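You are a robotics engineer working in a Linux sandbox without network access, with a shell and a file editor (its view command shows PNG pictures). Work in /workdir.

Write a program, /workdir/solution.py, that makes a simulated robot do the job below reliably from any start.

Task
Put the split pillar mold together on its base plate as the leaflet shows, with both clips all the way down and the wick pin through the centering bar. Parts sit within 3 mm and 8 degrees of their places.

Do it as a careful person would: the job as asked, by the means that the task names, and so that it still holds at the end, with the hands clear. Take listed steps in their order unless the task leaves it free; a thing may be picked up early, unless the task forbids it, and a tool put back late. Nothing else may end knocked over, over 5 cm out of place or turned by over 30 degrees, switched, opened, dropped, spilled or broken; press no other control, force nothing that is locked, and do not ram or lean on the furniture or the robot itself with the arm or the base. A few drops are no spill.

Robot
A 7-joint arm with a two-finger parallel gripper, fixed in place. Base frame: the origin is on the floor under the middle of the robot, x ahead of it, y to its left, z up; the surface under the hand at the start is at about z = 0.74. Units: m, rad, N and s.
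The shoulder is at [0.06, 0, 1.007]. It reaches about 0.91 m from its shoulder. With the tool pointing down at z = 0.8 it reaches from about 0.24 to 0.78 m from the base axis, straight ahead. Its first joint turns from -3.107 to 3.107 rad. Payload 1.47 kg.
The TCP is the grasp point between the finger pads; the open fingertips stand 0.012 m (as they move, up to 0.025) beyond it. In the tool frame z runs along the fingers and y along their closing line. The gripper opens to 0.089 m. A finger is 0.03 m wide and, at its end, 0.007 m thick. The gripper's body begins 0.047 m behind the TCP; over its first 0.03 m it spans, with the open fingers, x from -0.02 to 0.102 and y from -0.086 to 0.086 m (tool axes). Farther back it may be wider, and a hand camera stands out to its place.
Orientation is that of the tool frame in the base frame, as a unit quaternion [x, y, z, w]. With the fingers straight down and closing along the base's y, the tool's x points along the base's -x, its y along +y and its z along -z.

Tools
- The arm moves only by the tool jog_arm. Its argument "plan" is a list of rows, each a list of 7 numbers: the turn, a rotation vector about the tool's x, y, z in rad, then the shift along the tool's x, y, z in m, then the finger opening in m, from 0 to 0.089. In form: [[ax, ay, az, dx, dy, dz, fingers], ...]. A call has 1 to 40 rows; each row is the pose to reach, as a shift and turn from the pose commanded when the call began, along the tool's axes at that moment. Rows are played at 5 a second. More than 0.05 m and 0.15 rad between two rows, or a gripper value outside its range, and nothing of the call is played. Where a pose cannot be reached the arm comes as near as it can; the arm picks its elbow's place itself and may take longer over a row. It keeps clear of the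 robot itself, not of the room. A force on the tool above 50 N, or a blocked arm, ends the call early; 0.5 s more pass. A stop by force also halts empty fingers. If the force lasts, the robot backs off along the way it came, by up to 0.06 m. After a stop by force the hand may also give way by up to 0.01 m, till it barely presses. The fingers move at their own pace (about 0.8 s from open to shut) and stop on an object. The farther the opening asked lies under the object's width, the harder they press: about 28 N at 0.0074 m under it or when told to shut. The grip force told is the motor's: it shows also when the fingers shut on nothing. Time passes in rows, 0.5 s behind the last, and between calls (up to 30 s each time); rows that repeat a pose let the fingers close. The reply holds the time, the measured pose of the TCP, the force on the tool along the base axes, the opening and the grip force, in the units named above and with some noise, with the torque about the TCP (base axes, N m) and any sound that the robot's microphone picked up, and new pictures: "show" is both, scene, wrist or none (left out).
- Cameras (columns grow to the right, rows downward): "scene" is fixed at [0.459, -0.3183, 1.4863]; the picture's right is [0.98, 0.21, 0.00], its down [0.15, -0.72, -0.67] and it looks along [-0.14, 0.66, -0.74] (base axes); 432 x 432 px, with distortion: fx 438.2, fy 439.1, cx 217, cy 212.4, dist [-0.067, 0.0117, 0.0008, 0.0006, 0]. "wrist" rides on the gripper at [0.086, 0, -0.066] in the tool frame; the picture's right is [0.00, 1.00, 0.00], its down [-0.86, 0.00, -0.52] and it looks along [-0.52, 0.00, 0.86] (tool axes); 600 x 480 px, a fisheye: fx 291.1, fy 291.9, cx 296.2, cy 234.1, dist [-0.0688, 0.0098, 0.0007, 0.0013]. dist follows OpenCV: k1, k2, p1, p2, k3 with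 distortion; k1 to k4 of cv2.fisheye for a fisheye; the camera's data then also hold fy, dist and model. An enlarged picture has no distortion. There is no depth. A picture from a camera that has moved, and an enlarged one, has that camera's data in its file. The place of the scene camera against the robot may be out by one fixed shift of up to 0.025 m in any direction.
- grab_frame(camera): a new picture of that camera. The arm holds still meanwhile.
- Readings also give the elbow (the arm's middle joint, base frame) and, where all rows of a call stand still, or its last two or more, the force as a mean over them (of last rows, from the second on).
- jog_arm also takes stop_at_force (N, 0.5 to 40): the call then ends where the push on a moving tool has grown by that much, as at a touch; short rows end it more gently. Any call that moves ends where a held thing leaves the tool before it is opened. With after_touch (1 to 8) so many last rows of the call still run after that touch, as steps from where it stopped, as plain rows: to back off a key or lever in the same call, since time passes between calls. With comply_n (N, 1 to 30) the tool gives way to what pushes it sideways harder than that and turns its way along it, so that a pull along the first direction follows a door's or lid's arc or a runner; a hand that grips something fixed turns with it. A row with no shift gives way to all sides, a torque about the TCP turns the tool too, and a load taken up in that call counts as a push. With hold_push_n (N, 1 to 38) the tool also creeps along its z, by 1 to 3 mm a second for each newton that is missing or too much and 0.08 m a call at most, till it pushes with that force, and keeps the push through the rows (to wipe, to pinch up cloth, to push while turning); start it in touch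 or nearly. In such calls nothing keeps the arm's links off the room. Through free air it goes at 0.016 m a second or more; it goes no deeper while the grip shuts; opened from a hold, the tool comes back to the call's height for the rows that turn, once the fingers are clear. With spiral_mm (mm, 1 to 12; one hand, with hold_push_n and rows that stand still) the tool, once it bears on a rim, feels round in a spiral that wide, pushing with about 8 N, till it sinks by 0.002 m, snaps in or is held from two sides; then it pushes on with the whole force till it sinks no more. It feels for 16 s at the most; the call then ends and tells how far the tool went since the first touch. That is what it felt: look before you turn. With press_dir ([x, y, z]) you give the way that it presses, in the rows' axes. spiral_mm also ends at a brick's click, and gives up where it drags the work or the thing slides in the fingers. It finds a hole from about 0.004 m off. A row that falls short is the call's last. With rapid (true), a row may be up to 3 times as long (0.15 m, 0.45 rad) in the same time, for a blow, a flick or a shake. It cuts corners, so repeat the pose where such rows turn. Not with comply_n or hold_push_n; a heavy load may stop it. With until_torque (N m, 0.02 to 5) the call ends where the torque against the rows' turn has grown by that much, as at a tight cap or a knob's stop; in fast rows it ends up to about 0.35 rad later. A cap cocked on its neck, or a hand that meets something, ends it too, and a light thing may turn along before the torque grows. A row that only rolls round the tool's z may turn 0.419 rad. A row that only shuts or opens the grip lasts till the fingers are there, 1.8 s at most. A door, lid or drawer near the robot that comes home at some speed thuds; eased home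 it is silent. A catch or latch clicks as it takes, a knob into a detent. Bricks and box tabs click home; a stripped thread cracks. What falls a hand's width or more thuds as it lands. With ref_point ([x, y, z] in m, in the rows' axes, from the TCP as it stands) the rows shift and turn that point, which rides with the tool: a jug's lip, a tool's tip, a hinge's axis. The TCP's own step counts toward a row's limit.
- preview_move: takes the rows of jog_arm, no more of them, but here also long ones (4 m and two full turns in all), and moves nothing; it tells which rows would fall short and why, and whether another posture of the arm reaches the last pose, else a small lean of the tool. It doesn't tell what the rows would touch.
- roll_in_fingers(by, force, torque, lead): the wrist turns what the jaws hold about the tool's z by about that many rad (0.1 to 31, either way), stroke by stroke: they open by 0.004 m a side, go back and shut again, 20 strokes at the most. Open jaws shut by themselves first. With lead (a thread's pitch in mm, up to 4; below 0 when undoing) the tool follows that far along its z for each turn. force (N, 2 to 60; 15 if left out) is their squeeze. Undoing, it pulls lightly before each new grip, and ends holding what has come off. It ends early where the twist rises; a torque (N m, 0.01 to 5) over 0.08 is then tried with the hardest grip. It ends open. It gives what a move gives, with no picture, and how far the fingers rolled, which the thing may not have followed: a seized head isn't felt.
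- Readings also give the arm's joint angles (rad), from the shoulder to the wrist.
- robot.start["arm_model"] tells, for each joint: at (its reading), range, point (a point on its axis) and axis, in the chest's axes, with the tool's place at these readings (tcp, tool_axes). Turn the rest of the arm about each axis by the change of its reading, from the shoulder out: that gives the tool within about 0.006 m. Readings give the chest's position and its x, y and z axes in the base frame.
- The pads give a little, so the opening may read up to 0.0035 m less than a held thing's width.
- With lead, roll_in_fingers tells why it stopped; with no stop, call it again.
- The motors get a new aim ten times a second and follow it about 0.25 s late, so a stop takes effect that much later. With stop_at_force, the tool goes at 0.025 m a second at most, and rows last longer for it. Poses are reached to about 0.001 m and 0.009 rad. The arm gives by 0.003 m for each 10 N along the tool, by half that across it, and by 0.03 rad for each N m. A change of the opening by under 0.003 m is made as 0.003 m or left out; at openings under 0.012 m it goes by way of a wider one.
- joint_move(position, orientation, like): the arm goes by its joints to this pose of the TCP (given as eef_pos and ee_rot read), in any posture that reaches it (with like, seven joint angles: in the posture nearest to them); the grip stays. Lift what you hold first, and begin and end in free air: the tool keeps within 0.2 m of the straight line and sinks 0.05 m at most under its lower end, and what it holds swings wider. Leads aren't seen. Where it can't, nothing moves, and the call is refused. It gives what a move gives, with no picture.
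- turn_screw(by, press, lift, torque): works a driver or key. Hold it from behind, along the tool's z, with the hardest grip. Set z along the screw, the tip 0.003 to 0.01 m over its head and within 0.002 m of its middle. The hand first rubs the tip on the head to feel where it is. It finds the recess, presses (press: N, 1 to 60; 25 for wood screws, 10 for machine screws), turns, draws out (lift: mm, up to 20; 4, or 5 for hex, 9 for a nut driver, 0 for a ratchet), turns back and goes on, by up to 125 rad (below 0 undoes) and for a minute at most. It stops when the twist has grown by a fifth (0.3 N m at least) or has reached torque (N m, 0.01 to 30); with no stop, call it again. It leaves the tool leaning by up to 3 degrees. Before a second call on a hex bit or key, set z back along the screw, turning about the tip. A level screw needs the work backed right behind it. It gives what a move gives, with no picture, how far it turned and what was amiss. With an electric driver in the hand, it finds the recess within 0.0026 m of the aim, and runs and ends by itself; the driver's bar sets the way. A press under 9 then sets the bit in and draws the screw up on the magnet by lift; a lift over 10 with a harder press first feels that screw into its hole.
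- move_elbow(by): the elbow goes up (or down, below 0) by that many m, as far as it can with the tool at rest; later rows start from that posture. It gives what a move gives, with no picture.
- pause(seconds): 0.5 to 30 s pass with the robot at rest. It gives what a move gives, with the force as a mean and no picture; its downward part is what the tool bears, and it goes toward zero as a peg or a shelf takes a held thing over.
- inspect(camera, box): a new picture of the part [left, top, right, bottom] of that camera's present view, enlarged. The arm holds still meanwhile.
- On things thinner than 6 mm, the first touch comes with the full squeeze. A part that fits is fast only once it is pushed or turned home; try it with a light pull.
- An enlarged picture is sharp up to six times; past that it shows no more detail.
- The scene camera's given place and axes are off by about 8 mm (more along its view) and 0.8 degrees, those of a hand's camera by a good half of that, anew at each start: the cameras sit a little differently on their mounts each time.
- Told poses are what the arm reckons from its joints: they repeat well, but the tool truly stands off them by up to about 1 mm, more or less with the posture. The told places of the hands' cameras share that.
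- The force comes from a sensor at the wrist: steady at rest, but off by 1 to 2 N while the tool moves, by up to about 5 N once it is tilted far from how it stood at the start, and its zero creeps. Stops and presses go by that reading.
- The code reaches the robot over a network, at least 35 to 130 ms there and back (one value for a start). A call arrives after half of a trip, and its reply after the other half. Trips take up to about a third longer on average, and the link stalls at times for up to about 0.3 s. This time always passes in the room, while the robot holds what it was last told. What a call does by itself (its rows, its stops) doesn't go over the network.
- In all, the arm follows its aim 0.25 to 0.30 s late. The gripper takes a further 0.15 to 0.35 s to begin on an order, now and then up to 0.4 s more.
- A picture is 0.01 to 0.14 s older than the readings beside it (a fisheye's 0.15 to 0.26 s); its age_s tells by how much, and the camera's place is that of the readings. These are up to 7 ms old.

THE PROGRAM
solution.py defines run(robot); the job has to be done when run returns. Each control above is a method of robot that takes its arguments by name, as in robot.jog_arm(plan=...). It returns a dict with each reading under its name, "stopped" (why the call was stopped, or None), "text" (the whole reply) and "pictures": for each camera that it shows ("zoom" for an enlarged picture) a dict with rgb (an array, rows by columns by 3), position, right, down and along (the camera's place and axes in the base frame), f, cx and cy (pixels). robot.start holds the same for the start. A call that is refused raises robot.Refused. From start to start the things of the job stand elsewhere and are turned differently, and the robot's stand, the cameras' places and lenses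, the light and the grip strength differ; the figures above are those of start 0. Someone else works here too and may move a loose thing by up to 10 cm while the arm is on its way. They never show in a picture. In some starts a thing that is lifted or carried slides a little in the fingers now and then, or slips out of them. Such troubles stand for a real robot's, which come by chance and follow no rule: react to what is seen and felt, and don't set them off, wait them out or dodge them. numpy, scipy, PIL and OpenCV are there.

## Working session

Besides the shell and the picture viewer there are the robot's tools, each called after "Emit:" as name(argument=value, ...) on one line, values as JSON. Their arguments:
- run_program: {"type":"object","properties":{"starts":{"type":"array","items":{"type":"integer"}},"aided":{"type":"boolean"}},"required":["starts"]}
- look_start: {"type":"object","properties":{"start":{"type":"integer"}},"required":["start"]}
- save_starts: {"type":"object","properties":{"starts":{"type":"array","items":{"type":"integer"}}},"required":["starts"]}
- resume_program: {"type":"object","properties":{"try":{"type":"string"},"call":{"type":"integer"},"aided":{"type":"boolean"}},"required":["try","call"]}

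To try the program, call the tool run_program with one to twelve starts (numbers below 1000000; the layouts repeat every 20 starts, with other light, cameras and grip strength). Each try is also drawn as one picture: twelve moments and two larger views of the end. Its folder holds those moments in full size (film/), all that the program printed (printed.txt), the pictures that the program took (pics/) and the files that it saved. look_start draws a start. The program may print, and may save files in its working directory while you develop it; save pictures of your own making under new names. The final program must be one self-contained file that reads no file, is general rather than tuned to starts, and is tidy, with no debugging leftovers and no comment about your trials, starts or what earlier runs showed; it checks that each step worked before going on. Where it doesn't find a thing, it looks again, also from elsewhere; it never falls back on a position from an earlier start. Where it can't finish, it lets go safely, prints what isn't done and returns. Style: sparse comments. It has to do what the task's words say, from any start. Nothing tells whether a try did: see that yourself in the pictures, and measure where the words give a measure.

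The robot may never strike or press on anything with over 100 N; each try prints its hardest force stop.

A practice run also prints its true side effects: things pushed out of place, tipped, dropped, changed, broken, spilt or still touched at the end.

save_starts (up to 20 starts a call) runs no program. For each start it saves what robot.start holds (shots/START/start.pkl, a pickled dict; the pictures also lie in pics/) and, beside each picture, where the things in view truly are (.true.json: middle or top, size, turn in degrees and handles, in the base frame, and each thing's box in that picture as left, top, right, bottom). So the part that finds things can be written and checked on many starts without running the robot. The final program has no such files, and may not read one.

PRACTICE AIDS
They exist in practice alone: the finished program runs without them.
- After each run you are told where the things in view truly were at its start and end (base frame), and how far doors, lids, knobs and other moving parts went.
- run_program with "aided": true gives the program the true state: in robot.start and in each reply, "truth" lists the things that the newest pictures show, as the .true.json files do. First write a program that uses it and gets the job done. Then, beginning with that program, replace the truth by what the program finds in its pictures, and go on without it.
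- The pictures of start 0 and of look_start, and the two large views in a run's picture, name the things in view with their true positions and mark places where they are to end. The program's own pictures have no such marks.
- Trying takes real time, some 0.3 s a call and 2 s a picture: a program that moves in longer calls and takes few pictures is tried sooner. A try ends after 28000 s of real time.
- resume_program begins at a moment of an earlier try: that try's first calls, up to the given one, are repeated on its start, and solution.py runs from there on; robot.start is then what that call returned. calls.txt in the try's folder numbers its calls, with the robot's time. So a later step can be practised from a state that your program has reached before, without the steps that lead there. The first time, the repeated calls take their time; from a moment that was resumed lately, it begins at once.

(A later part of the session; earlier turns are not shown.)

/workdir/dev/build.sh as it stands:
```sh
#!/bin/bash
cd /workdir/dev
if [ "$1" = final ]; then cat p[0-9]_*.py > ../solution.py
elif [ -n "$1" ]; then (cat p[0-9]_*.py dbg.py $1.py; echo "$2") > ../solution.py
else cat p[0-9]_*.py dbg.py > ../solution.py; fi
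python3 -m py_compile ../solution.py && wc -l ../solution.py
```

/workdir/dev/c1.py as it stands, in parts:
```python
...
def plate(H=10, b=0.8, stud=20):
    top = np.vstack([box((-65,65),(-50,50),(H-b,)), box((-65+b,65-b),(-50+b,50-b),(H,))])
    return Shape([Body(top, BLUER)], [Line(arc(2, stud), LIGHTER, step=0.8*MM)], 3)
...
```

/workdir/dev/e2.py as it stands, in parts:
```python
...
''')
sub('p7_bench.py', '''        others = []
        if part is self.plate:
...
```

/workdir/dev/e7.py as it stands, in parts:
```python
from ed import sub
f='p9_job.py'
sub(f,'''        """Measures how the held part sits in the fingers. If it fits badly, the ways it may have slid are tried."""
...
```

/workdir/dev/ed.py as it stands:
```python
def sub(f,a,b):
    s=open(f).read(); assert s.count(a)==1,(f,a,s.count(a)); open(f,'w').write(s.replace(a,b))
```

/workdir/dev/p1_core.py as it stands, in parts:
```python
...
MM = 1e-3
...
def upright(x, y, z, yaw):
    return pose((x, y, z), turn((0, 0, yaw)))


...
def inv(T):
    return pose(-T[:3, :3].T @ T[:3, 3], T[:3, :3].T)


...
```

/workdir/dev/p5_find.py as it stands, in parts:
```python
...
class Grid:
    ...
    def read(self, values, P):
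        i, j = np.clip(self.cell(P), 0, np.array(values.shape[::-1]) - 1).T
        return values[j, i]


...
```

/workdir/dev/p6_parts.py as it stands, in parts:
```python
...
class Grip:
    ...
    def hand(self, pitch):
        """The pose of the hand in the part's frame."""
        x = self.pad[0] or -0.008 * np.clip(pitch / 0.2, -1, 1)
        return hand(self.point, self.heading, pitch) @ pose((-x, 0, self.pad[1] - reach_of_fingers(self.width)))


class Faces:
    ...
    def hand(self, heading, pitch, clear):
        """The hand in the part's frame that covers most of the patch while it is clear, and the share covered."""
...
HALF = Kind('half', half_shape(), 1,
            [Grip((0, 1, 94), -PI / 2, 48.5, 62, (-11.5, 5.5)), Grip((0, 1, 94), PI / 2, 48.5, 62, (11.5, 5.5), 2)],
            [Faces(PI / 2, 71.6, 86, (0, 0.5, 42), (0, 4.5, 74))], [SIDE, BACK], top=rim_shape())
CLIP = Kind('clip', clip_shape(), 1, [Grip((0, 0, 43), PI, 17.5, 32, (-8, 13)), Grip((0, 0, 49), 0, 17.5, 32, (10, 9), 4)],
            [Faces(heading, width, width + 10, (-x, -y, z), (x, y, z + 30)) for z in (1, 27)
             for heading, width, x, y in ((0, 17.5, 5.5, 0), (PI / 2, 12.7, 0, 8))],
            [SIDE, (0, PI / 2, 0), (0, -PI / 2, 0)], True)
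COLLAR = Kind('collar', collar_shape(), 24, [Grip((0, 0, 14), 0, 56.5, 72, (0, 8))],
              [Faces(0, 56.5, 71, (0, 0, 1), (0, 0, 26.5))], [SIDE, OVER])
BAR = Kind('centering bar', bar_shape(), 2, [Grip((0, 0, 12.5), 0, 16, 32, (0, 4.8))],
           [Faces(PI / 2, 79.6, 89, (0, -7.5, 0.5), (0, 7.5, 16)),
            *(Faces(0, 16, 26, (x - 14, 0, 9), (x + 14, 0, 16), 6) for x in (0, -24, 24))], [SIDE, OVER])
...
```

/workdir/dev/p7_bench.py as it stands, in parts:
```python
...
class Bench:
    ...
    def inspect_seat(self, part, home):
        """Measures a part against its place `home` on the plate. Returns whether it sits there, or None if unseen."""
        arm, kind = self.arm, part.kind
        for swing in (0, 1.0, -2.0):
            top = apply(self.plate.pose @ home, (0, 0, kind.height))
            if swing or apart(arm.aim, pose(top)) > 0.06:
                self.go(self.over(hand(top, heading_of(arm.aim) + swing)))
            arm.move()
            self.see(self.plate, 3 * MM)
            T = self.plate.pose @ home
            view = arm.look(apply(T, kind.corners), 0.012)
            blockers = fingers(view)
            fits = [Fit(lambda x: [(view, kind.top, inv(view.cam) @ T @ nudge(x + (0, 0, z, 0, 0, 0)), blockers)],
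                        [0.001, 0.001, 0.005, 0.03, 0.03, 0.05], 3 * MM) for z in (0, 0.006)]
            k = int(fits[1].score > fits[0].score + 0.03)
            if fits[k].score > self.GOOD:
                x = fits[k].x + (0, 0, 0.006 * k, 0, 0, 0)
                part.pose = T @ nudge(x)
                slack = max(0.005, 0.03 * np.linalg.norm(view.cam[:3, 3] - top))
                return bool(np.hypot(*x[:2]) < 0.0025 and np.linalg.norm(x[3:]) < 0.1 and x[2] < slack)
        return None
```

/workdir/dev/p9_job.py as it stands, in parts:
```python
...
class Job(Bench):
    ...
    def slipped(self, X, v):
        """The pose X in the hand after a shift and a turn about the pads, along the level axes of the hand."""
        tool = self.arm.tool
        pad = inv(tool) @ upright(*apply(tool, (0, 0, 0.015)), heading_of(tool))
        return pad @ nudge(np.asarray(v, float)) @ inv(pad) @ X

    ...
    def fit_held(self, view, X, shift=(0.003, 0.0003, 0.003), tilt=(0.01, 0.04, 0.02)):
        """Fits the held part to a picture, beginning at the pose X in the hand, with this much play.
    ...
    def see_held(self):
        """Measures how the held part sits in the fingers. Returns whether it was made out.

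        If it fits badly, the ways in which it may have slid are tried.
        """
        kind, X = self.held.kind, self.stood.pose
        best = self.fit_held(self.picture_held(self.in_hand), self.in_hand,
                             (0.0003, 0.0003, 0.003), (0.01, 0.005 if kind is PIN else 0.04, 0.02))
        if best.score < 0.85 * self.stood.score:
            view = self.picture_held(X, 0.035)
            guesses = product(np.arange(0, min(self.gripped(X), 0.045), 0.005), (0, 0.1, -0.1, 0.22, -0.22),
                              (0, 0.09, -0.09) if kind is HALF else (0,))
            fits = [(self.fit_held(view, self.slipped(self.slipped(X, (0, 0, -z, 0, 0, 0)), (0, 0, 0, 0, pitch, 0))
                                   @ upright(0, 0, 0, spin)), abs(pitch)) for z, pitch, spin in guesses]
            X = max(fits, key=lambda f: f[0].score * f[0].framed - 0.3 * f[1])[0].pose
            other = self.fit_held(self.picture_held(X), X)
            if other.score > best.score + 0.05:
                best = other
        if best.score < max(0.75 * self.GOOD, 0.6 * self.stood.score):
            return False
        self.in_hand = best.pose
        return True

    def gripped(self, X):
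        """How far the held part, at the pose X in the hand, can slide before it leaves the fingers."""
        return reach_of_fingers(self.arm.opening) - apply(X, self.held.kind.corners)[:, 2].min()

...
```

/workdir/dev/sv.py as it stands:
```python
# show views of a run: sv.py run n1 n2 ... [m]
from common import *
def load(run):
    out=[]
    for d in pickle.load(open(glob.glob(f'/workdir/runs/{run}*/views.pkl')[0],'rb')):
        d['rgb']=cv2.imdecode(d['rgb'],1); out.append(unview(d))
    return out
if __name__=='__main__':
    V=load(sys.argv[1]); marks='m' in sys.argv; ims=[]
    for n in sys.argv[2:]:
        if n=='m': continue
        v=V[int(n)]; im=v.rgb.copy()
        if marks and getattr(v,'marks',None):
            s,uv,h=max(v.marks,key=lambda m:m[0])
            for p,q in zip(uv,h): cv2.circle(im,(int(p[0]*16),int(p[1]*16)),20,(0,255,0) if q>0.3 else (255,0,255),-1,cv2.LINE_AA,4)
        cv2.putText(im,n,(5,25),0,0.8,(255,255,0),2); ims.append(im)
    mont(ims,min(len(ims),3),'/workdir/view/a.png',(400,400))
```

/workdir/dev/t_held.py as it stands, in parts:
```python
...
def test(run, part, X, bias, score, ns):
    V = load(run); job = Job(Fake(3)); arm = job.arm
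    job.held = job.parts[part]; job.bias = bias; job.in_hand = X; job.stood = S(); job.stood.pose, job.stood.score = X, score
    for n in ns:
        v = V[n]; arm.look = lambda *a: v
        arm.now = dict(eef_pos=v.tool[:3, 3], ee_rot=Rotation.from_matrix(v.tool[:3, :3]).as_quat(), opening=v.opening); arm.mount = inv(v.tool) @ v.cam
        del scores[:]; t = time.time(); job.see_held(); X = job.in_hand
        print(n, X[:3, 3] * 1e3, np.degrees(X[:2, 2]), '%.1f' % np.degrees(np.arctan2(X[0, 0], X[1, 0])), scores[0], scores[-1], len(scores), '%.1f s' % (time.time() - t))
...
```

```bash
cd /workdir/dev; cat > e8.py <<'E'
from ed import sub
f='p9_job.py'
sub(f,'''            guesses = product(np.arange(0, min(self.gripped(X), 0.045), 0.005), (0, 0.1, -0.1, 0.22, -0.22),
                              (0, 0.09, -0.09) if kind is HALF else (0,))
            fits = [(self.fit_held(view, self.slipped(self.slipped(X, (0, 0, -z, 0, 0, 0)), (0, 0, 0, 0, pitch, 0))
                                   @ upright(0, 0, 0, spin)), abs(pitch)) for z, pitch, spin in guesses]
            X = max(fits, key=lambda f: f[0].score * f[0].framed - 0.3 * f[1])[0].pose
''','''            fits = []
            for z, pitch, x, spin in product(np.arange(0, min(self.gripped(X), 0.045), 0.005), (0, 0.1, -0.1, 0.22, -0.22),
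                                             (0, 0.006, -0.006) if kind in (CLIP, COLLAR, BAR) else (0,),
                                             (0, 0.09, -0.09) if kind is HALF else (0,)):
                guess = self.slipped(self.slipped(X, (x, 0, -z, 0, 0, 0)), (0, 0, 0, 0, pitch, 0)) @ upright(0, 0, 0, spin)
                fit = self.fit_held(view, guess)
                fits.append((fit.score * fit.framed - 0.3 * abs(pitch) - 3 * abs(x), fit.pose))
            X = max(fits, key=lambda f: f[0])[1]
''')
f='p7_bench.py'
sub(f,"for swing in (0, 1.0, -2.0):","for swing in (0, 2.1, 2.1):")
sub(f,'''        """Measures a part against its place `home` on the plate. Returns whether it sits there, or None if unseen."""
''','''        """Measures a part against its place `home` on the plate, from up to three sides. Returns whether it sits there."""
''')
sub(f,'''                return bool(np.hypot(*x[:2]) < 0.0025 and np.linalg.norm(x[3:]) < 0.1 and x[2] < slack)
        return None
''','''                if np.hypot(*x[:2]) < 0.0025 and np.linalg.norm(x[3:]) < 0.1 and x[2] < slack:
                    return True
                if fits[k].score > 0.55:
                    break
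        return False
''')
E
python3 e8.py; tail -28 p7_bench.py; cat t_held.py
```

```text
        turned = abs(wrap(yaw_of(self.plate.pose) - yaw_of(before))) > PI / 2
        self.move_plate(self.plate.pose @ upright(0, 0, 0, PI * turned))
        return False

    def inspect_seat(self, part, home):
        """Measures a part against its place `home` on the plate, from up to three sides. Returns whether it sits there."""
        arm, kind = self.arm, part.kind
        for swing in (0, 2.1, 2.1):
            top = apply(self.plate.pose @ home, (0, 0, kind.height))
            if swing or apart(arm.aim, pose(top)) > 0.06:
                self.go(self.over(hand(top, heading_of(arm.aim) + swing)))
            arm.move()
            self.see(self.plate, 3 * MM)
            T = self.plate.pose @ home
            view = arm.look(apply(T, kind.corners), 0.012)
            blockers = fingers(view)
            fits = [Fit(lambda x: [(view, kind.top, inv(view.cam) @ T @ nudge(x + (0, 0, z, 0, 0, 0)), blockers)],
                        [0.001, 0.001, 0.005, 0.03, 0.03, 0.05], 3 * MM) for z in (0, 0.006)]
            k = int(fits[1].score > fits[0].score + 0.03)
            if fits[k].score > self.GOOD:
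                x = fits[k].x + (0, 0, 0.006 * k, 0, 0, 0)
                part.pose = T @ nudge(x)
                slack = max(0.005, 0.03 * np.linalg.norm(view.cam[:3, 3] - top))
                if np.hypot(*x[:2]) < 0.0025 and np.linalg.norm(x[3:]) < 0.1 and x[2] < slack:
                    return True
                if fits[k].score > 0.55:
                    break
        return False
from sv import *
from t_plan import Fake
class S: pass
def test(run, part, X, bias, score, ns):
    V = load(run); job = Job(Fake(3)); arm = job.arm
    job.held = job.parts[part]; job.bias = bias; job.in_hand = X; job.stood = S(); job.stood.pose, job.stood.score = X, score
    for n in ns:
        v = V[n]; arm.look = lambda *a: v
        arm.now = dict(eef_pos=v.tool[:3, 3], ee_rot=Rotation.from_matrix(v.tool[:3, :3]).as_quat(), opening=v.opening); arm.mount = inv(v.tool) @ v.cam
        del scores[:]; t = time.time(); job.see_held(); X = job.in_hand
        print(n, X[:3, 3] * 1e3, np.degrees(X[:2, 2]), '%.1f' % np.degrees(np.arctan2(X[0, 0], X[1, 0])), scores[0], scores[-1], len(scores), '%.1f s' % (time.time() - t))
scores = []
_fi = Fit.__init__
def fi(s, *a, **k): _fi(s, *a, **k); scores.append(round(s.score, 2))
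Fit.__init__ = fi
X = inv(HALF.grips[0].hand(-0.196)); X[:3, 3] = np.array([6.3, -0.4, 110.1]) * MM
test('035_start63', 2, X, -1.2e-3, 0.66, (60, 62, 64, 66, 68, 70, 76, 78))
X = inv(CLIP.grips[0].hand(0)); X[:3, 3] = np.array([-8.4, -0.5, 54.9]) * MM
test('036_start2', 4, X, -0.5e-3, 0.70, (117, 119, 121, 123, 125, 131, 143))
X = inv(PIN.grips[0].hand(0)); X[:3, 3] = np.array([-0.1, 0, 100.6]) * MM
test('035_start11', 1, X, -0.5e-3, 0.71, (31, 33, 35, 37))
```

```bash
cd /workdir/dev; ./build.sh; sed -i '/^X = inv(HALF/,$d' t_held.py; cat >> t_held.py <<'E'
X = inv(BAR.grips[0].hand(0)); X[:3, 3] = np.array([0.3, -0.5, 32.9]) * MM
test('038_start6', 7, X, -0.6e-3, 0.77, (105, 109, 113))
X = inv(CLIP.grips[0].hand(0)); X[:3, 3] = np.array([-8.4, -0.5, 54.9]) * MM
test('036_start2', 4, X, -0.5e-3, 0.70, (117, 119, 121, 123, 125, 131, 143))
E
python3 t_held.py
```

```text
1999 ../solution.py
105 [ 7.063 -0.522 36.435] [ 0.318 -0.098] -89.9 0.31 0.83 32 1.1 s
109 [ 7.098 -0.52  36.435] [ 0.236 -0.063] -89.8 0.82 0.82 1 0.0 s
113 [ 7.169 -0.521 36.501] [ 0.053 -0.062] -89.9 0.67 0.67 1 0.0 s
117 [ 1.314 -0.354 77.192] [-2.283  0.006] 90.0 0.16 0.47 92 3.5 s
119 [-0.564 -0.344 77.226] [-0.513 -0.037] 90.0 0.66 0.66 1 0.0 s
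121 [-0.17  -0.196 77.244] [-0.842 -0.191] 90.2 0.63 0.63 1 0.0 s
123 [-0.704 -0.159 77.208] [-0.328 -0.212] 90.1 0.68 0.68 1 0.0 s
125 [ 0.815 -0.274 76.997] [-1.746 -0.121] 90.2 0.68 0.68 1 0.0 s
131 [ 2.487 -0.606 76.712] [-3.311  0.236] 90.2 0.7 0.7 1 0.0 s
143 [ 2.577 -0.875 76.655] [-3.373  0.51 ] 90.2 0.69 0.69 1 0.0 s
```

```bash
cd /workdir/dev; cat p5_find.py; cat p[0-9]_*.py > /tmp/all.py; python3 - <<'E'
import re,ast,collections
src=open('/tmp/all.py').read()
t=ast.parse(src)
names=collections.Counter(re.findall(r'[A-Za-z_]\w*',src))
defs=set()
for n in ast.walk(t):
    if isinstance(n,(ast.FunctionDef,ast.ClassDef)): defs.add(n.name)
    if isinstance(n,ast.Attribute) and isinstance(n.ctx,ast.Store): defs.add(n.attr)
    if isinstance(n,ast.Name) and isinstance(n.ctx,ast.Store): defs.add(n.id)
    if isinstance(n,ast.alias): defs.add(n.asname or n.name)
    if isinstance(n,ast.arg): defs.add(n.arg)
print([d for d in defs if names[d]<2])
loads=collections.Counter(n.attr for n in ast.walk(t) if isinstance(n,ast.Attribute) and isinstance(n.ctx,ast.Load))
print([n.attr for n in ast.walk(t) if isinstance(n,ast.Attribute) and isinstance(n.ctx,ast.Store) and not loads[n.attr]])
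print(max(map(len,src.splitlines())), sum(len(l)>120 for l in src.splitlines()))
E
```

```text
# ---------------------------------------------------------------- finding things on the table

def fingers(view):
    """The hand's pieces in the frame of its camera."""
    T = inv(view.cam) @ view.tool
    return [apply(T, b) for b in finger_bodies(view.opening)]


def from_above(view, X, Y, z, pitch):
    """The picture laid on a grid at the height z, and where it shows anything."""
    mask = np.ones((view.h, view.w), np.uint8)
    for corners in fingers(view):
        outline = cv2.convexHull(np.clip(view.pixels(corners), -5000, 5000).astype(np.int32))
        cv2.fillConvexPoly(mask, outline, 0)
    mask = cv2.erode(mask, np.ones((int(0.04 * view.f[0]),) * 2, np.uint8))
    mask[:3] = mask[-3:] = mask[:, :3] = mask[:, -3:] = 0
    uv = view.project(np.stack([X, Y, np.full_like(X, z)], -1)).astype(np.float32)
    blur = max(0.3, 0.4 * pitch * view.f[0] / (view.cam[2, 3] - z))
    rgb = cv2.remap(cv2.GaussianBlur(view.rgb.astype(np.float32), (0, 0), blur), uv, None, cv2.INTER_LINEAR)
    return rgb, cv2.remap(mask, uv, None, cv2.INTER_NEAREST) > 0


class Grid:
    def __init__(self, low, high, pitch):
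        self.low, self.pitch = np.asarray(low[:2]), pitch
        self.X, self.Y = np.meshgrid(np.arange(low[0], high[0], pitch), np.arange(low[1], high[1], pitch))

    def layers(self, views, z):
        """For each view: the part of the grid that it covers, its picture there, and where that is valid."""
        for view in views:
            rays = (box((0, view.w), (0, view.h), (0,))[:, :2] - view.c) / view.f
            rays = np.c_[rays, np.ones(4)] @ view.cam[:3, :3].T
            hits = view.cam[:3, 3] + rays * (z - view.cam[2, 3]) / np.minimum(rays[:, 2:], -0.2)
            (x0, y0), (x1, y1) = np.maximum(self.cell([hits.min(0), hits.max(0)]), 0)
            area = np.s_[y0:y1, x0:x1]
            if min(self.X[area].shape) > 8:
                yield (area, *from_above(view, self.X[area], self.Y[area], z, self.pitch))

    def cell(self, P):
        return np.round((np.asarray(P)[..., :2] - self.low) / self.pitch).astype(int)

    def read(self, values, P):
        i, j = np.clip(self.cell(P), 0, np.array(values.shape[::-1]) - 1).T
        return values[j, i]


def extent(views):
    eyes = np.array([v.cam[:3, 3] for v in views])
    return eyes.min(0) - 0.35, eyes.max(0) + 0.35


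def edge_strength(rgb, cue, directions):
    """For each direction, how clearly the colour changes by `cue` that way."""
    colour = np.log(cv2.GaussianBlur(rgb, (0, 0), 0.6) + 12)
    gx, gy = (cv2.Sobel(colour, cv2.CV_32F, *d) / 3 for d in ((1, 0), (0, 1)))
    if cue.any():
        g = gx @ cue + 1j * (gy @ cue)
    else:
        mix = np.array([[0.24, 0.24, 0.24], [1.0, -1.0, 0.0], [0.58, 0.58, -1.15]]).T
        g = np.sqrt(((gx @ mix + 1j * (gy @ mix)) ** 2).sum(2))
    size = np.abs(g) + 1e-9
    maps = []
    for a in directions:
        c = (g.real * np.cos(a) + g.imag * np.sin(a)) / size
        c = np.maximum(c, 0) ** 2 if cue.any() else c * c
        maps.append(cv2.dilate((c * c * size / (size + 0.12)).astype(np.float32), np.ones((3, 3), np.uint8)))
    return np.array(maps)


def candidates(views, shape, rest, low, high, pitch, yaws, count):
    """The likeliest poses, between the corners low and high, of a shape that lies as `rest`."""
    P, way, cues = edge_points(shape, inv(hand((0, 0, 20), 0)) @ rest)
    P, way = apply(rest, P), way @ rest[:3, :3].T
    z = np.median(P[P[:, 2] >= np.percentile(P[:, 2], 50), 2])
    keep = (np.abs(P[:, 2] - z) < 0.012) & (np.abs(way[:, 2]) < 0.5)
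    keep = np.flatnonzero(keep)[::max(1, keep.sum() // 60)]
    P, inward, cues = P[keep], np.arctan2(-way[keep, 0], way[keep, 1]), cues[keep]
    kinds, which = np.unique(cues, axis=0, return_inverse=True)
    pad = int(np.abs(P[:, :2]).max() * 1.42 / pitch) + 2
    grid = Grid(np.asarray(low[:2]) - pad * pitch, np.asarray(high[:2]) + pad * pitch, pitch)
    directions = np.arange(16) * PI / 8
    maps = np.zeros((len(kinds), 16, *grid.X.shape), np.float32)
    seen = np.zeros(grid.X.shape, np.float32)
    for area, rgb, valid in grid.layers(views, z):
        seen[area] += valid
        for m, cue in zip(maps, kinds):
            m[(slice(None), *area)] += edge_strength(rgb, cue, directions) * valid
    maps *= 255 / np.maximum(seen, 1)
    maps = maps.astype(np.uint8)
    h, w = np.array(seen.shape) - 2 * pad
    best, best_yaw = np.zeros((h, w), np.uint16), np.zeros((h, w), np.float32)
    for yaw in yaws:
        total = np.zeros((h, w), np.uint16)
        cells = np.round(apply(upright(0, 0, 0, yaw), P)[:, :2] / pitch).astype(int) + pad
        for (i, j), a, k in zip(cells, inward, which.ravel()):
            total += maps[k, int(round((a + yaw) * 8 / PI)) % 16, j:j + h, i:i + w]
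        best_yaw[total > best] = yaw
        best = np.maximum(best, total)
    found, clear = [], int(0.015 / pitch)
    for _ in range(count):
        j, i = np.unravel_index(best.argmax(), best.shape)
        T = upright(grid.X[j + pad, i + pad], grid.Y[j + pad, i + pad], 0, best_yaw[j, i]) @ rest
        found.append((best[j, i] / 255 / len(P), T))
        best[max(j - clear, 0):j + clear, max(i - clear, 0):i + clear] = 0
    return found


def slid(T, x):
    """The pose T after a shift and a turn on the table."""
    return pose(T[:3, 3] + (x[0], x[1], 0), turn((0, 0, x[2])) @ T[:3, :3])


def fit_on_table(views, shape, T, reach, fine=0.25 * MM, others=()):
    """Refines the place and turn of a shape that rests on the table."""
    blockers = [fingers(v) + [apply(inv(v.cam), b) for b in others] for v in views]
    fit = Fit(lambda x: [(v, shape, inv(v.cam) @ slid(T, x), b) for v, b in zip(views, blockers)],
              [2 * reach, 2 * reach, 0.2], reach, fine)
    fit.pose = slid(T, fit.x)
    return fit


def fit_freely(views, shape, T, reach, fine=0.25 * MM):
    """Refines the whole pose of a shape."""
    at = lambda x: about(apply(T, shape.middle), nudge(x)) @ T
    blockers = [fingers(v) for v in views]
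    fit = Fit(lambda x: [(v, shape, inv(v.cam) @ at(x), b) for v, b in zip(views, blockers)],
              [2 * reach] * 3 + [0.3] * 3, reach, fine)
    fit.pose = at(fit.x)
    return fit


class Ground:
    """A map of the bench: where it begins, as seen from the robot, and where unknown things may stand on it."""

    def __init__(self, views, low, high):
        self.grid = grid = Grid(low, high, 0.005)
        layers = [(area, np.log(rgb + 8) @ -BLUER, valid) for area, rgb, valid in grid.layers(views, TABLE)]
        wood = np.median(np.concatenate([warmth[valid] for _, warmth, valid in layers]))
        votes, bare = np.zeros((2, *grid.X.shape))
        for area, warmth, valid in layers:
            votes[area] += valid * np.where(warmth > wood - 0.09, 1, -2)
            bare[area] += valid & (np.abs(warmth - wood - 0.03) < 0.17)
        top = cv2.morphologyEx((votes > 0).astype(np.uint8), cv2.MORPH_OPEN, np.ones((5, 5), np.uint8))
        _, labels, stats, _ = cv2.connectedComponentsWithStats(top)
        top = labels == 1 + stats[1:, cv2.CC_STAT_AREA].argmax()
        ray, radius = (np.arctan2(grid.Y, grid.X) * 25 + 80).astype(int), np.hypot(grid.X, grid.Y)
        edge = np.full(160, np.inf)
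        np.minimum.at(edge, ray[top], radius[top])
        self.bench = radius >= minimum_filter1d(edge, 3)[ray]
        self.taken = cv2.morphologyEx((self.bench & (bare == 0)).astype(np.uint8), cv2.MORPH_OPEN, np.ones((2, 2), np.uint8))
        self.taken[radius < edge[ray] + 0.02] = 0
        self.bulky = cv2.morphologyEx(cv2.morphologyEx(self.taken, cv2.MORPH_CLOSE, np.ones((7, 7), np.uint8)),
                                      cv2.MORPH_OPEN, np.ones((21, 21), np.uint8))
        self.inland = cv2.distanceTransform(self.bench.astype(np.uint8), cv2.DIST_L2, 3) * grid.pitch

    def forget(self, p, radius):
        cv2.circle(self.taken, self.grid.cell(p).tolist(), int(radius / self.grid.pitch), 0, -1)

    def crowded(self, p, radius):
        return self.taken[np.hypot(self.grid.X - p[0], self.grid.Y - p[1]) < radius].any()

    def relief(self, solids):
        """The height of the bench with these convex solids on it, each widened by 2 cm."""
        height = (TABLE + 0.18 * self.taken).astype(np.float32)
        for corners in solids:
            mask = cv2.fillConvexPoly(np.zeros_like(self.taken), cv2.convexHull(self.grid.cell(corners).astype(np.int32)), 1)
            height = np.maximum(height, mask * np.float32(corners[:, 2].max()))
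        return cv2.dilate(height, cv2.getStructuringElement(cv2.MORPH_ELLIPSE, (9, 9)))

    def free_spots(self, relief, allowed, size):
        """Spots among the allowed cells with this much room round them, the roomiest first."""
        room = cv2.distanceTransform((self.bench & (relief < TABLE + MM)).astype(np.uint8), cv2.DIST_L2, 3)
        room *= self.grid.pitch * allowed
        spots = []
        while len(spots) < 8 and room.max() > size:
            j, i = np.unravel_index(room.argmax(), room.shape)
            spots.append(np.array([self.grid.X[j, i], self.grid.Y[j, i], TABLE]))
            cv2.circle(room, (int(i), int(j)), int(0.05 / self.grid.pitch), 0, -1)
        return spots
['run']
['edges']
128 19
```

Emit:
run_program(starts=[80,81,82,83,84,85,86,87,88,89])

```text
start 80: the program ran to its end; ended at 498 s after 347 calls; force stops 0; side effects: none; picture: runs/039_start80/film.png
truly, at the start (base frame, m): mold base plate middle [0.394, 0.378, 0.75], turned -147.0 degrees; mold seal middle [0.195, 0.315, 0.748], turned -1.0 degrees; wick pin middle [0.597, 0.264, 0.82], turned -56.0 degrees; mold half middle [0.24, 0.456, 0.79], turned -23.0 degrees; mold half middle [0.546, 0.179, 0.79], turned 87.0 degrees; mold clip middle [0.349, 0.194, 0.769], turned -90.0 degrees; mold clip middle [0.178, 0.495, 0.769], turned 143.0 degrees; pouring collar middle [0.119, 0.563, 0.754], turned 176.0 degrees; centering bar middle [0.626, 0.057, 0.748], turned -110.0 degrees; wick pin holder middle [0.597, 0.264, 0.751], turned -56.0 degrees
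truly, at the end (base frame, m): mold base plate middle [0.394, 0.378, 0.75], turned -147.0 degrees; mold seal middle [0.394, 0.379, 0.761], turned 8.0 degrees; wick pin middle [0.394, 0.378, 0.827], turned -50.0 degrees; mold half middle [0.401, 0.368, 0.803], turned -148.0 degrees; mold half middle [0.388, 0.389, 0.803], turned 32.0 degrees; mold clip middle [0.366, 0.361, 0.8], turned -146.0 degrees; mold clip middle [0.423, 0.397, 0.8], turned 33.0 degrees; pouring collar middle [0.395, 0.379, 0.856], turned 175.0 degrees; centering bar middle [0.395, 0.379, 0.871], turned -147.0 degrees; pillar mold leaflet middle [0.468, 0.639, 0.873], turned -44.0 degrees; wick pin holder middle [0.597, 0.264, 0.751], turned -56.0 degrees; sample candle pair middle [0.771, 0.46, 0.834], turned 135.0 degrees
The mold is put together.
 | real 582 s

start 81: the program ran to its end; ended at 494 s after 352 calls; force stops 0; side effects: none; picture: runs/039_start81/film.png
truly, at the start (base frame, m): mold base plate middle [0.395, 0.257, 0.75], turned -140.0 degrees; mold seal middle [0.269, 0.424, 0.748], turned 81.0 degrees; wick pin middle [0.605, 0.349, 0.82], turned -41.0 degrees; mold half middle [0.352, 0.385, 0.79], turned -42.0 degrees; mold half middle [0.658, 0.151, 0.79], turned 141.0 degrees; mold clip middle [0.355, 0.163, 0.769], turned -25.0 degrees; mold clip middle [0.254, 0.542, 0.769], turned 137.0 degrees; pouring collar middle [0.219, 0.612, 0.754], turned -125.0 degrees; centering bar middle [0.532, 0.111, 0.748], turned -7.0 degrees; pillar mold leaflet middle [0.475, 0.634, 0.873], turned -50.0 degrees
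truly, at the end (base frame, m): mold base plate middle [0.395, 0.257, 0.75], turned -140.0 degrees; mold seal middle [0.395, 0.257, 0.761], turned 89.0 degrees; wick pin middle [0.395, 0.257, 0.827], turned -43.0 degrees; mold half middle [0.387, 0.267, 0.803], turned 40.0 degrees; mold half middle [0.403, 0.248, 0.803], turned -140.0 degrees; mold clip middle [0.421, 0.279, 0.8], turned 40.0 degrees; mold clip middle [0.369, 0.236, 0.8], turned -140.0 degrees; pouring collar middle [0.395, 0.257, 0.856], turned -126.0 degrees; centering bar middle [0.396, 0.257, 0.871], turned 40.0 degrees; wick pin holder middle [0.605, 0.349, 0.751], turned -41.0 degrees; pillar mold leaflet middle [0.475, 0.634, 0.873], turned -50.0 degrees; sample candle pair middle [0.771, 0.46, 0.834], turned 135.0 degrees
The mold is put together.
unseen collar; again collar; NOT PICKED collar | real 570 s

start 82: the program ran to its end; ended at 457 s after 328 calls; force stops 0; side effects: none; picture: runs/039_start82/film.png
truly, at the start (base frame, m): mold base plate middle [0.373, 0.152, 0.75], turned 150.0 degrees; mold seal middle [0.581, 0.039, 0.748], turned -47.0 degrees; wick pin middle [0.488, -0.034, 0.82], turned -115.0 degrees; mold half middle [0.498, 0.262, 0.79], turned -94.0 degrees; mold half middle [0.463, -0.267, 0.79], turned 95.0 degrees; mold clip middle [0.435, -0.109, 0.769], turned -75.0 degrees; mold clip middle [0.307, 0.32, 0.769], turned 98.0 degrees; pouring collar middle [0.514, 0.166, 0.754], turned -119.0 degrees; centering bar middle [0.393, 0.003, 0.748], turned 51.0 degrees; wick pin holder middle [0.488, -0.034, 0.751], turned -115.0 degrees
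truly, at the end (base frame, m): mold base plate middle [0.373, 0.152, 0.75], turned 150.0 degrees; wick pin middle [0.373, 0.152, 0.827], turned -101.0 degrees; mold half middle [0.38, 0.162, 0.803], turned -30.0 degrees; mold half middle [0.367, 0.141, 0.803], turned 150.0 degrees; mold clip middle [0.403, 0.135, 0.8], turned -29.0 degrees; mold clip middle [0.345, 0.169, 0.8], turned 150.0 degrees; pouring collar middle [0.373, 0.152, 0.856], turned -119.0 degrees; centering bar middle [0.373, 0.152, 0.871], turned -30.0 degrees; wick pin holder middle [0.488, -0.034, 0.751], turned -115.0 degrees; pillar mold leaflet middle [0.746, 0.263, 0.873], turned -89.0 degrees
The mold is put together.
 | real 516 s

start 83: the program ran to its end; ended at 456 s after 330 calls; force stops 0; side effects: none; picture: runs/039_start83/film.png
truly, at the start (base frame, m): mold base plate middle [0.369, 0.425, 0.75], turned -20.0 degrees; mold seal middle [0.131, 0.482, 0.748], turned 176.0 degrees; wick pin middle [0.587, 0.472, 0.82], turned -81.0 degrees; mold half middle [0.277, 0.618, 0.79], turned -71.0 degrees; mold half middle [0.636, 0.253, 0.79], turned 116.0 degrees; mold clip middle [0.42, 0.257, 0.769], turned -53.0 degrees; mold clip middle [0.223, 0.556, 0.769], turned -168.0 degrees; pouring collar middle [0.112, 0.619, 0.754], turned 8.0 degrees; centering bar middle [0.482, 0.318, 0.748], turned 130.0 degrees; fall candle middle [-0.045, 0.79, 0.824], turned -41.0 degrees
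truly, at the end (base frame, m): mold base plate middle [0.369, 0.426, 0.75], turned -20.0 degrees; wick pin middle [0.369, 0.426, 0.827], turned -83.0 degrees; mold half middle [0.374, 0.437, 0.803], turned -20.0 degrees; mold half middle [0.366, 0.414, 0.803], turned 160.0 degrees; mold clip middle [0.401, 0.414, 0.8], turned -21.0 degrees; mold clip middle [0.339, 0.437, 0.8], turned 159.0 degrees; pouring collar middle [0.369, 0.425, 0.856], turned 7.0 degrees; centering bar middle [0.37, 0.425, 0.871], turned 160.0 degrees; wick pin holder middle [0.587, 0.472, 0.751], turned -81.0 degrees; pillar mold leaflet middle [0.457, 0.738, 0.873], turned -36.0 degrees
The mold is put together.
TRAVEL FAILED; TRAVEL FAILED; off | real 535 s

start 84: the program ran to its end; ended at 689 s after 480 calls; force stops 0; side effects: none; picture: runs/039_start84/film.png
truly, at the start (base frame, m): mold base plate middle [0.341, 0.288, 0.75], turned 105.0 degrees; mold seal middle [0.24, 0.641, 0.748], turned -163.0 degrees; wick pin middle [0.463, 0.416, 0.82], turned -79.0 degrees; mold half middle [0.263, 0.432, 0.79], turned 1.0 degrees; mold half middle [0.658, 0.229, 0.79], turned 115.0 degrees; mold clip middle [0.483, 0.269, 0.769], turned -63.0 degrees; mold clip middle [0.182, 0.466, 0.769], turned 123.0 degrees; pouring collar middle [0.115, 0.418, 0.754], turned -124.0 degrees; centering bar middle [0.502, 0.049, 0.748], turned 177.0 degrees; wick pin holder middle [0.463, 0.416, 0.751], turned -79.0 degrees
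truly, at the end (base frame, m): mold base plate middle [0.341, 0.288, 0.75], turned 105.0 degrees; wick pin middle [0.342, 0.288, 0.827], turned -75.0 degrees; mold half middle [0.354, 0.291, 0.803], turned -76.0 degrees; mold half middle [0.33, 0.285, 0.803], turned 104.0 degrees; mold clip middle [0.35, 0.256, 0.8], turned -76.0 degrees; mold clip middle [0.334, 0.322, 0.8], turned 104.0 degrees; pouring collar middle [0.342, 0.289, 0.856], turned -107.0 degrees; centering bar middle [0.341, 0.288, 0.871], turned 105.0 degrees; wick pin holder middle [0.463, 0.415, 0.751], turned -79.0 degrees
The clip slipped out of the fingers; looking for it.
The mold is put together.
SLIP clip; again clip; aside; aside | real 716 s

start 85: the program ran to its end; ended at 474 s after 324 calls; force stops 0; side effects: none; picture: runs/039_start85/film.png
truly, at the start (base frame, m): mold base plate middle [0.429, -0.024, 0.75], turned -14.0 degrees; mold seal middle [0.358, 0.114, 0.748], turned -131.0 degrees; wick pin middle [0.648, -0.159, 0.82], turned -86.0 degrees; mold half middle [0.452, 0.099, 0.79], turned -62.0 degrees; mold half middle [0.618, -0.306, 0.79], turned 99.0 degrees; mold clip middle [0.445, -0.254, 0.769], turned -66.0 degrees; mold clip middle [0.452, 0.252, 0.769], turned 89.0 degrees; pouring collar middle [0.569, 0.291, 0.754], turned 10.0 degrees; centering bar middle [0.328, -0.037, 0.748], turned 90.0 degrees; pillar mold leaflet middle [0.731, 0.123, 0.873], turned -94.0 degrees; fall candle middle [0.427, 0.54, 0.824], turned -86.0 degrees
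truly, at the end (base frame, m): mold base plate middle [0.429, -0.024, 0.75], turned -14.0 degrees; wick pin middle [0.43, -0.024, 0.827], turned -86.0 degrees; mold half middle [0.433, -0.012, 0.803], turned -14.0 degrees; mold half middle [0.427, -0.036, 0.803], turned 166.0 degrees; mold clip middle [0.462, -0.032, 0.8], turned -15.0 degrees; mold clip middle [0.397, -0.016, 0.8], turned 166.0 degrees; pouring collar middle [0.429, -0.024, 0.856], turned 23.0 degrees; centering bar middle [0.429, -0.023, 0.871], turned 166.0 degrees; wick pin holder middle [0.648, -0.159, 0.751], turned -86.0 degrees; pillar mold leaflet middle [0.731, 0.123, 0.873], turned -94.0 degrees
The mold is put together.
 | real 564 s

start 86: the program ran to its end; ended at 479 s after 333 calls; force stops 0; side effects: none; picture: runs/039_start86/film.png
truly, at the start (base frame, m): mold base plate middle [0.214, 0.46, 0.75], turned -47.0 degrees; mold seal middle [0.176, 0.327, 0.748], turned 68.0 degrees; wick pin middle [0.426, 0.31, 0.82], turned -22.0 degrees; mold half middle [0.344, 0.509, 0.79], turned -40.0 degrees; mold half middle [0.618, 0.222, 0.79], turned 118.0 degrees; mold clip middle [0.275, 0.26, 0.769], turned -71.0 degrees; mold clip middle [0.162, 0.605, 0.769], turned 170.0 degrees; pouring collar middle [0.304, 0.372, 0.754], turned 7.0 degrees; centering bar middle [0.52, 0.264, 0.748], turned -130.0 degrees; wick pin holder middle [0.426, 0.31, 0.751], turned -22.0 degrees
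truly, at the end (base frame, m): mold base plate middle [0.214, 0.46, 0.75], turned -47.0 degrees; wick pin middle [0.215, 0.46, 0.827], turned -7.0 degrees; mold half middle [0.224, 0.468, 0.803], turned -48.0 degrees; mold half middle [0.206, 0.452, 0.803], turned 132.0 degrees; mold clip middle [0.237, 0.435, 0.8], turned -48.0 degrees; mold clip middle [0.193, 0.485, 0.8], turned 132.0 degrees; pouring collar middle [0.215, 0.46, 0.856], turned 6.0 degrees; centering bar middle [0.213, 0.459, 0.871], turned -46.0 degrees; pillar mold leaflet middle [0.433, 0.657, 0.873], turned -45.0 degrees; wick pin holder middle [0.426, 0.31, 0.751], turned -22.0 degrees; fall candle middle [-0.08, 0.754, 0.824], turned -41.0 degrees
The mold is put together.
no route | real 564 s

start 87: the program ran to its end; ended at 482 s after 329 calls; force stops 0; side effects: none; picture: runs/039_start87/film.png
truly, at the start (base frame, m): mold base plate middle [0.192, 0.425, 0.75], turned -147.0 degrees; mold seal middle [0.318, 0.532, 0.748], turned 74.0 degrees; wick pin middle [0.5, 0.453, 0.82], turned -25.0 degrees; mold half middle [0.181, 0.603, 0.79], turned -32.0 degrees; mold half middle [0.6, 0.237, 0.79], turned 156.0 degrees; mold clip middle [0.481, 0.352, 0.769], turned -43.0 degrees; mold clip middle [0.176, 0.541, 0.769], turned 124.0 degrees; pouring collar middle [0.436, 0.525, 0.754], turned -144.0 degrees; centering bar middle [0.536, 0.13, 0.748], turned 154.0 degrees
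truly, at the end (base frame, m): mold base plate middle [0.192, 0.425, 0.75], turned -147.0 degrees; wick pin middle [0.193, 0.425, 0.827], turned -20.0 degrees; mold half middle [0.186, 0.435, 0.803], turned 33.0 degrees; mold half middle [0.199, 0.415, 0.803], turned -147.0 degrees; mold clip middle [0.221, 0.444, 0.8], turned 33.0 degrees; mold clip middle [0.164, 0.407, 0.8], turned -147.0 degrees; pouring collar middle [0.193, 0.425, 0.856], turned -138.0 degrees; centering bar middle [0.192, 0.425, 0.871], turned -147.0 degrees; wick pin holder middle [0.5, 0.453, 0.751], turned -25.0 degrees
The mold is put together.
 | real 536 s

start 88: the program ran to its end; ended at 494 s after 357 calls; force stops 0; side effects: none; picture: runs/039_start88/film.png
truly, at the start (base frame, m): mold base plate middle [0.521, 0.025, 0.75], turned -85.0 degrees; mold seal middle [0.398, 0.057, 0.748], turned -110.0 degrees; wick pin middle [0.655, -0.079, 0.82], turned -111.0 degrees; mold half middle [0.488, 0.213, 0.79], turned -43.0 degrees; mold half middle [0.488, -0.131, 0.79], turned 82.0 degrees; mold clip middle [0.404, -0.088, 0.769], turned -70.0 degrees; mold clip middle [0.523, 0.276, 0.769], turned 115.0 degrees; pouring collar middle [0.409, 0.344, 0.754], turned 73.0 degrees; centering bar middle [0.709, -0.177, 0.748], turned 33.0 degrees; wick pin holder middle [0.655, -0.079, 0.751], turned -111.0 degrees
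truly, at the end (base frame, m): mold base plate middle [0.521, 0.025, 0.75], turned -85.0 degrees; mold seal middle [0.522, 0.025, 0.761], turned -103.0 degrees; wick pin middle [0.522, 0.025, 0.827], turned -109.0 degrees; mold half middle [0.534, 0.026, 0.803], turned -84.0 degrees; mold half middle [0.51, 0.024, 0.803], turned 96.0 degrees; mold clip middle [0.526, -0.009, 0.8], turned -85.0 degrees; mold clip middle [0.518, 0.059, 0.8], turned 96.0 degrees; pouring collar middle [0.522, 0.025, 0.856], turned 65.0 degrees; centering bar middle [0.522, 0.024, 0.871], turned 95.0 degrees; wick pin holder middle [0.655, -0.079, 0.751], turned -111.0 degrees; pillar mold leaflet middle [0.818, 0.192, 0.873], turned -87.0 degrees; sample candle pair middle [0.82, -0.17, 0.834], turned 90.0 degrees
The mold is put together.
unseen centering bar; again centering bar; NOT PICKED centering bar | real 574 s

start 89: the program ran to its end; ended at 626 s after 430 calls; force stops 0; side effects: none; picture: runs/039_start89/film.png
truly, at the start (base frame, m): mold base plate middle [0.611, -0.309, 0.75], turned -94.0 degrees; mold seal middle [0.45, 0.142, 0.748], turned 79.0 degrees; wick pin middle [0.56, -0.132, 0.82], turned -91.0 degrees; mold half middle [0.521, 0.102, 0.79], turned -109.0 degrees; mold half middle [0.501, -0.255, 0.79], turned 64.0 degrees; mold clip middle [0.419, -0.046, 0.769], turned -93.0 degrees; mold clip middle [0.326, 0.264, 0.769], turned 81.0 degrees; pouring collar middle [0.569, 0.239, 0.754], turned -88.0 degrees; centering bar middle [0.419, -0.369, 0.748], turned 14.0 degrees; wick pin holder middle [0.56, -0.132, 0.751], turned -91.0 degrees
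truly, at the end (base frame, m): mold base plate middle [0.611, -0.309, 0.75], turned -94.0 degrees; wick pin middle [0.612, -0.309, 0.827], turned -93.0 degrees; mold half middle [0.624, -0.31, 0.803], turned -94.0 degrees; mold half middle [0.599, -0.309, 0.803], turned 86.0 degrees; mold clip middle [0.615, -0.276, 0.8], turned 86.0 degrees; pouring collar middle [0.612, -0.309, 0.856], turned -107.0 degrees; centering bar middle [0.611, -0.308, 0.871], turned 86.0 degrees; wick pin holder middle [0.56, -0.132, 0.751], turned -91.0 degrees; sample candle pair middle [0.82, -0.17, 0.834], turned 90.0 degrees; carousel leaflet middle [0.86, -0.572, 0.873], turned 0.0 degrees; orange wax cube middle [0.995, -0.286, 0.753], turned 102.0 degrees; white wax disc middle [0.996, -0.173, 0.747], turned 173.0 degrees
The collar slipped out of the fingers; looking for it.
The mold is put together.
gauge; SLIP collar; again collar; unseen collar; again collar; NOT PICKED collar | real 661 s
```

View /workdir/runs/039_start89/film.png

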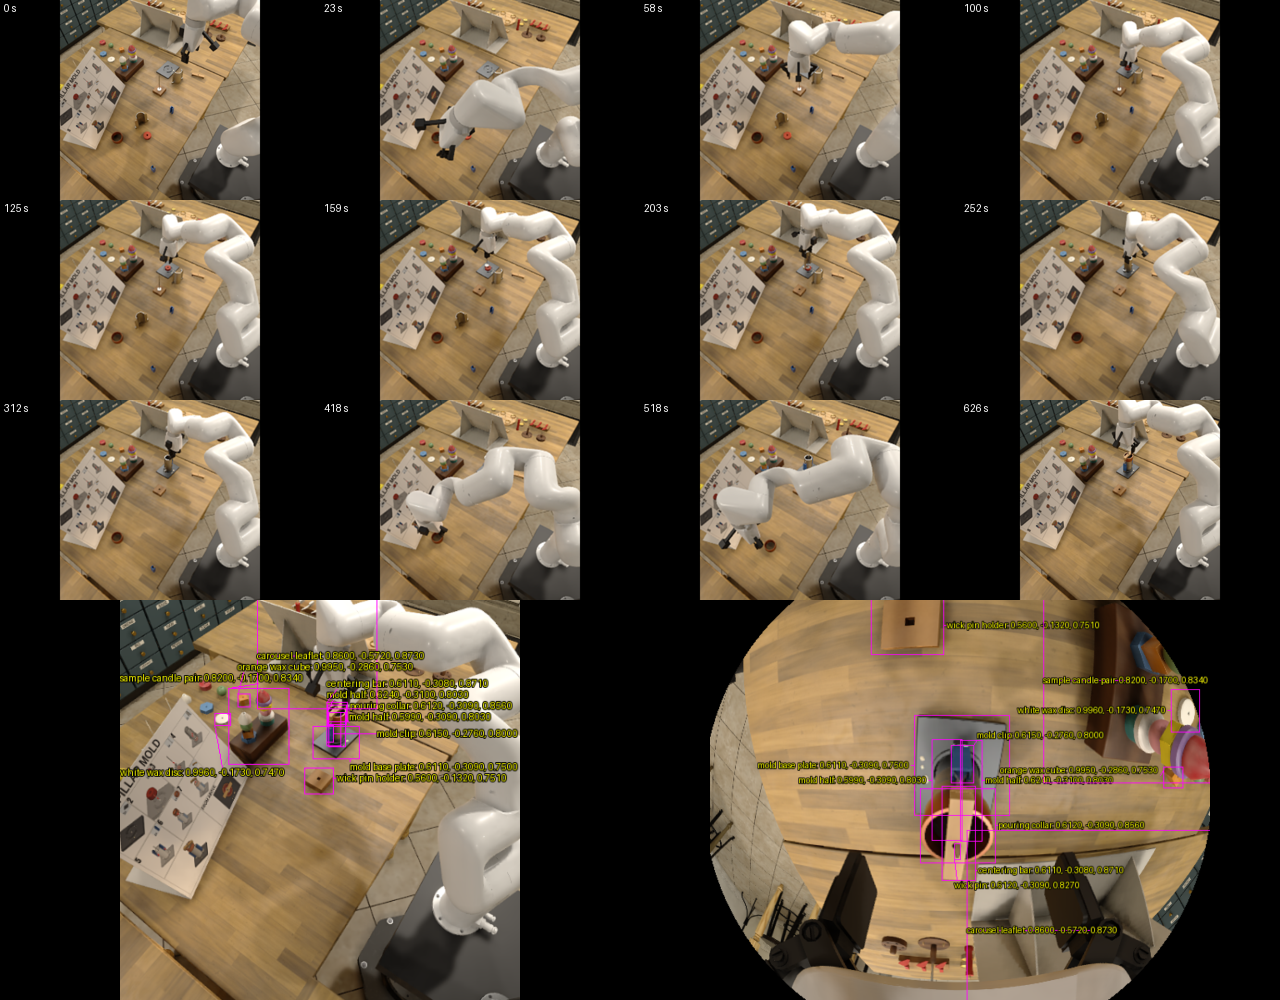

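```bash
cd /workdir/runs; for d in 039*; do echo -n "$d: "; grep -E "touch_down" $d/trace.txt | sed 's/.*-> //' | tr '\n' ' ' | tr -s ' '; echo -n "| press "; grep -E " press " $d/trace.txt | awk '{printf "%s ", $NF}'; echo; done; grep "inspect_seat" 039_start89/trace.txt | tail -4 | cut -c1-130; ls 039_start89 039_start89/film
```

```text
039_start80: 2.0 -0.5 -0.2 0.5 0.3 0.2 -0.4 -0.3 | press -0.1 -0.0 0.6 
039_start81: 2.7 0.4 -0.1 -0.4 -0.3 0.1 -0.1 -0.3 | press -0.5 -0.0 -0.3 
039_start82: 3.3 0.3 -0.1 0.6 0.0 0.1 -0.1 -0.2 | press -0.2 0.6 0.5 
039_start83: 2.9 -0.0 0.1 -0.6 0.2 0.6 -0.1 -0.6 | press -0.3 0.2 0.1 
039_start84: 3.3 0.7 0.1 -0.4 0.5 -0.1 -0.2 -0.1 | press -0.4 -0.0 -0.0 
039_start85: 1.2 0.3 0.0 -0.1 0.2 -0.2 -0.0 -0.4 | press -0.4 0.1 -0.1 
039_start86: 1.2 0.5 0.0 0.1 0.1 0.2 -0.1 -0.4 | press -0.8 -0.0 -0.3 
039_start87: 2.1 0.5 -0.0 -0.3 -0.0 0.1 0.5 -0.3 | press -0.2 0.2 0.2 
039_start88: 3.2 0.4 -0.3 -0.7 -0.1 0.1 0.1 -0.2 | press -0.3 0.2 0.2 
039_start89: 2.9 8.1 0.3 0.1 -0.3 0.4 0.2 0.1 -0.1 | press -0.1 0.3 0.5 
  608 inspect_seat centering bar True [ 0.7 -0.1  0.6  0.  -0.3 -0.1] #123 0.78/126 0.78/126 
  614 inspect_seat clip True [ 0.3  0.7 -0.1  0.2  0.   0.5] #126 0.79/199 0.79/199 
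  616 inspect_seat clip True [ 0.5 -0.7  3.  -0.2  0.3  0.9] #130 0.78/199 0.78/199 
  622 inspect_seat centering bar True [ 1.   0.3  0.7 -0.1 -0.1  0. ] #132 0.77/140 0.46/140 
039_start89:
calls.txt
film
film.png
pics
printed.txt
solution.py
trace.txt
views.pkl

039_start89/film:
00_0s.png
01_23s.png
02_58s.png
03_100s.png
04_125s.png
05_159s.png
06_203s.png
07_252s.png
08_312s.png
09_418s.png
10_518s.png
11_626s.png
```

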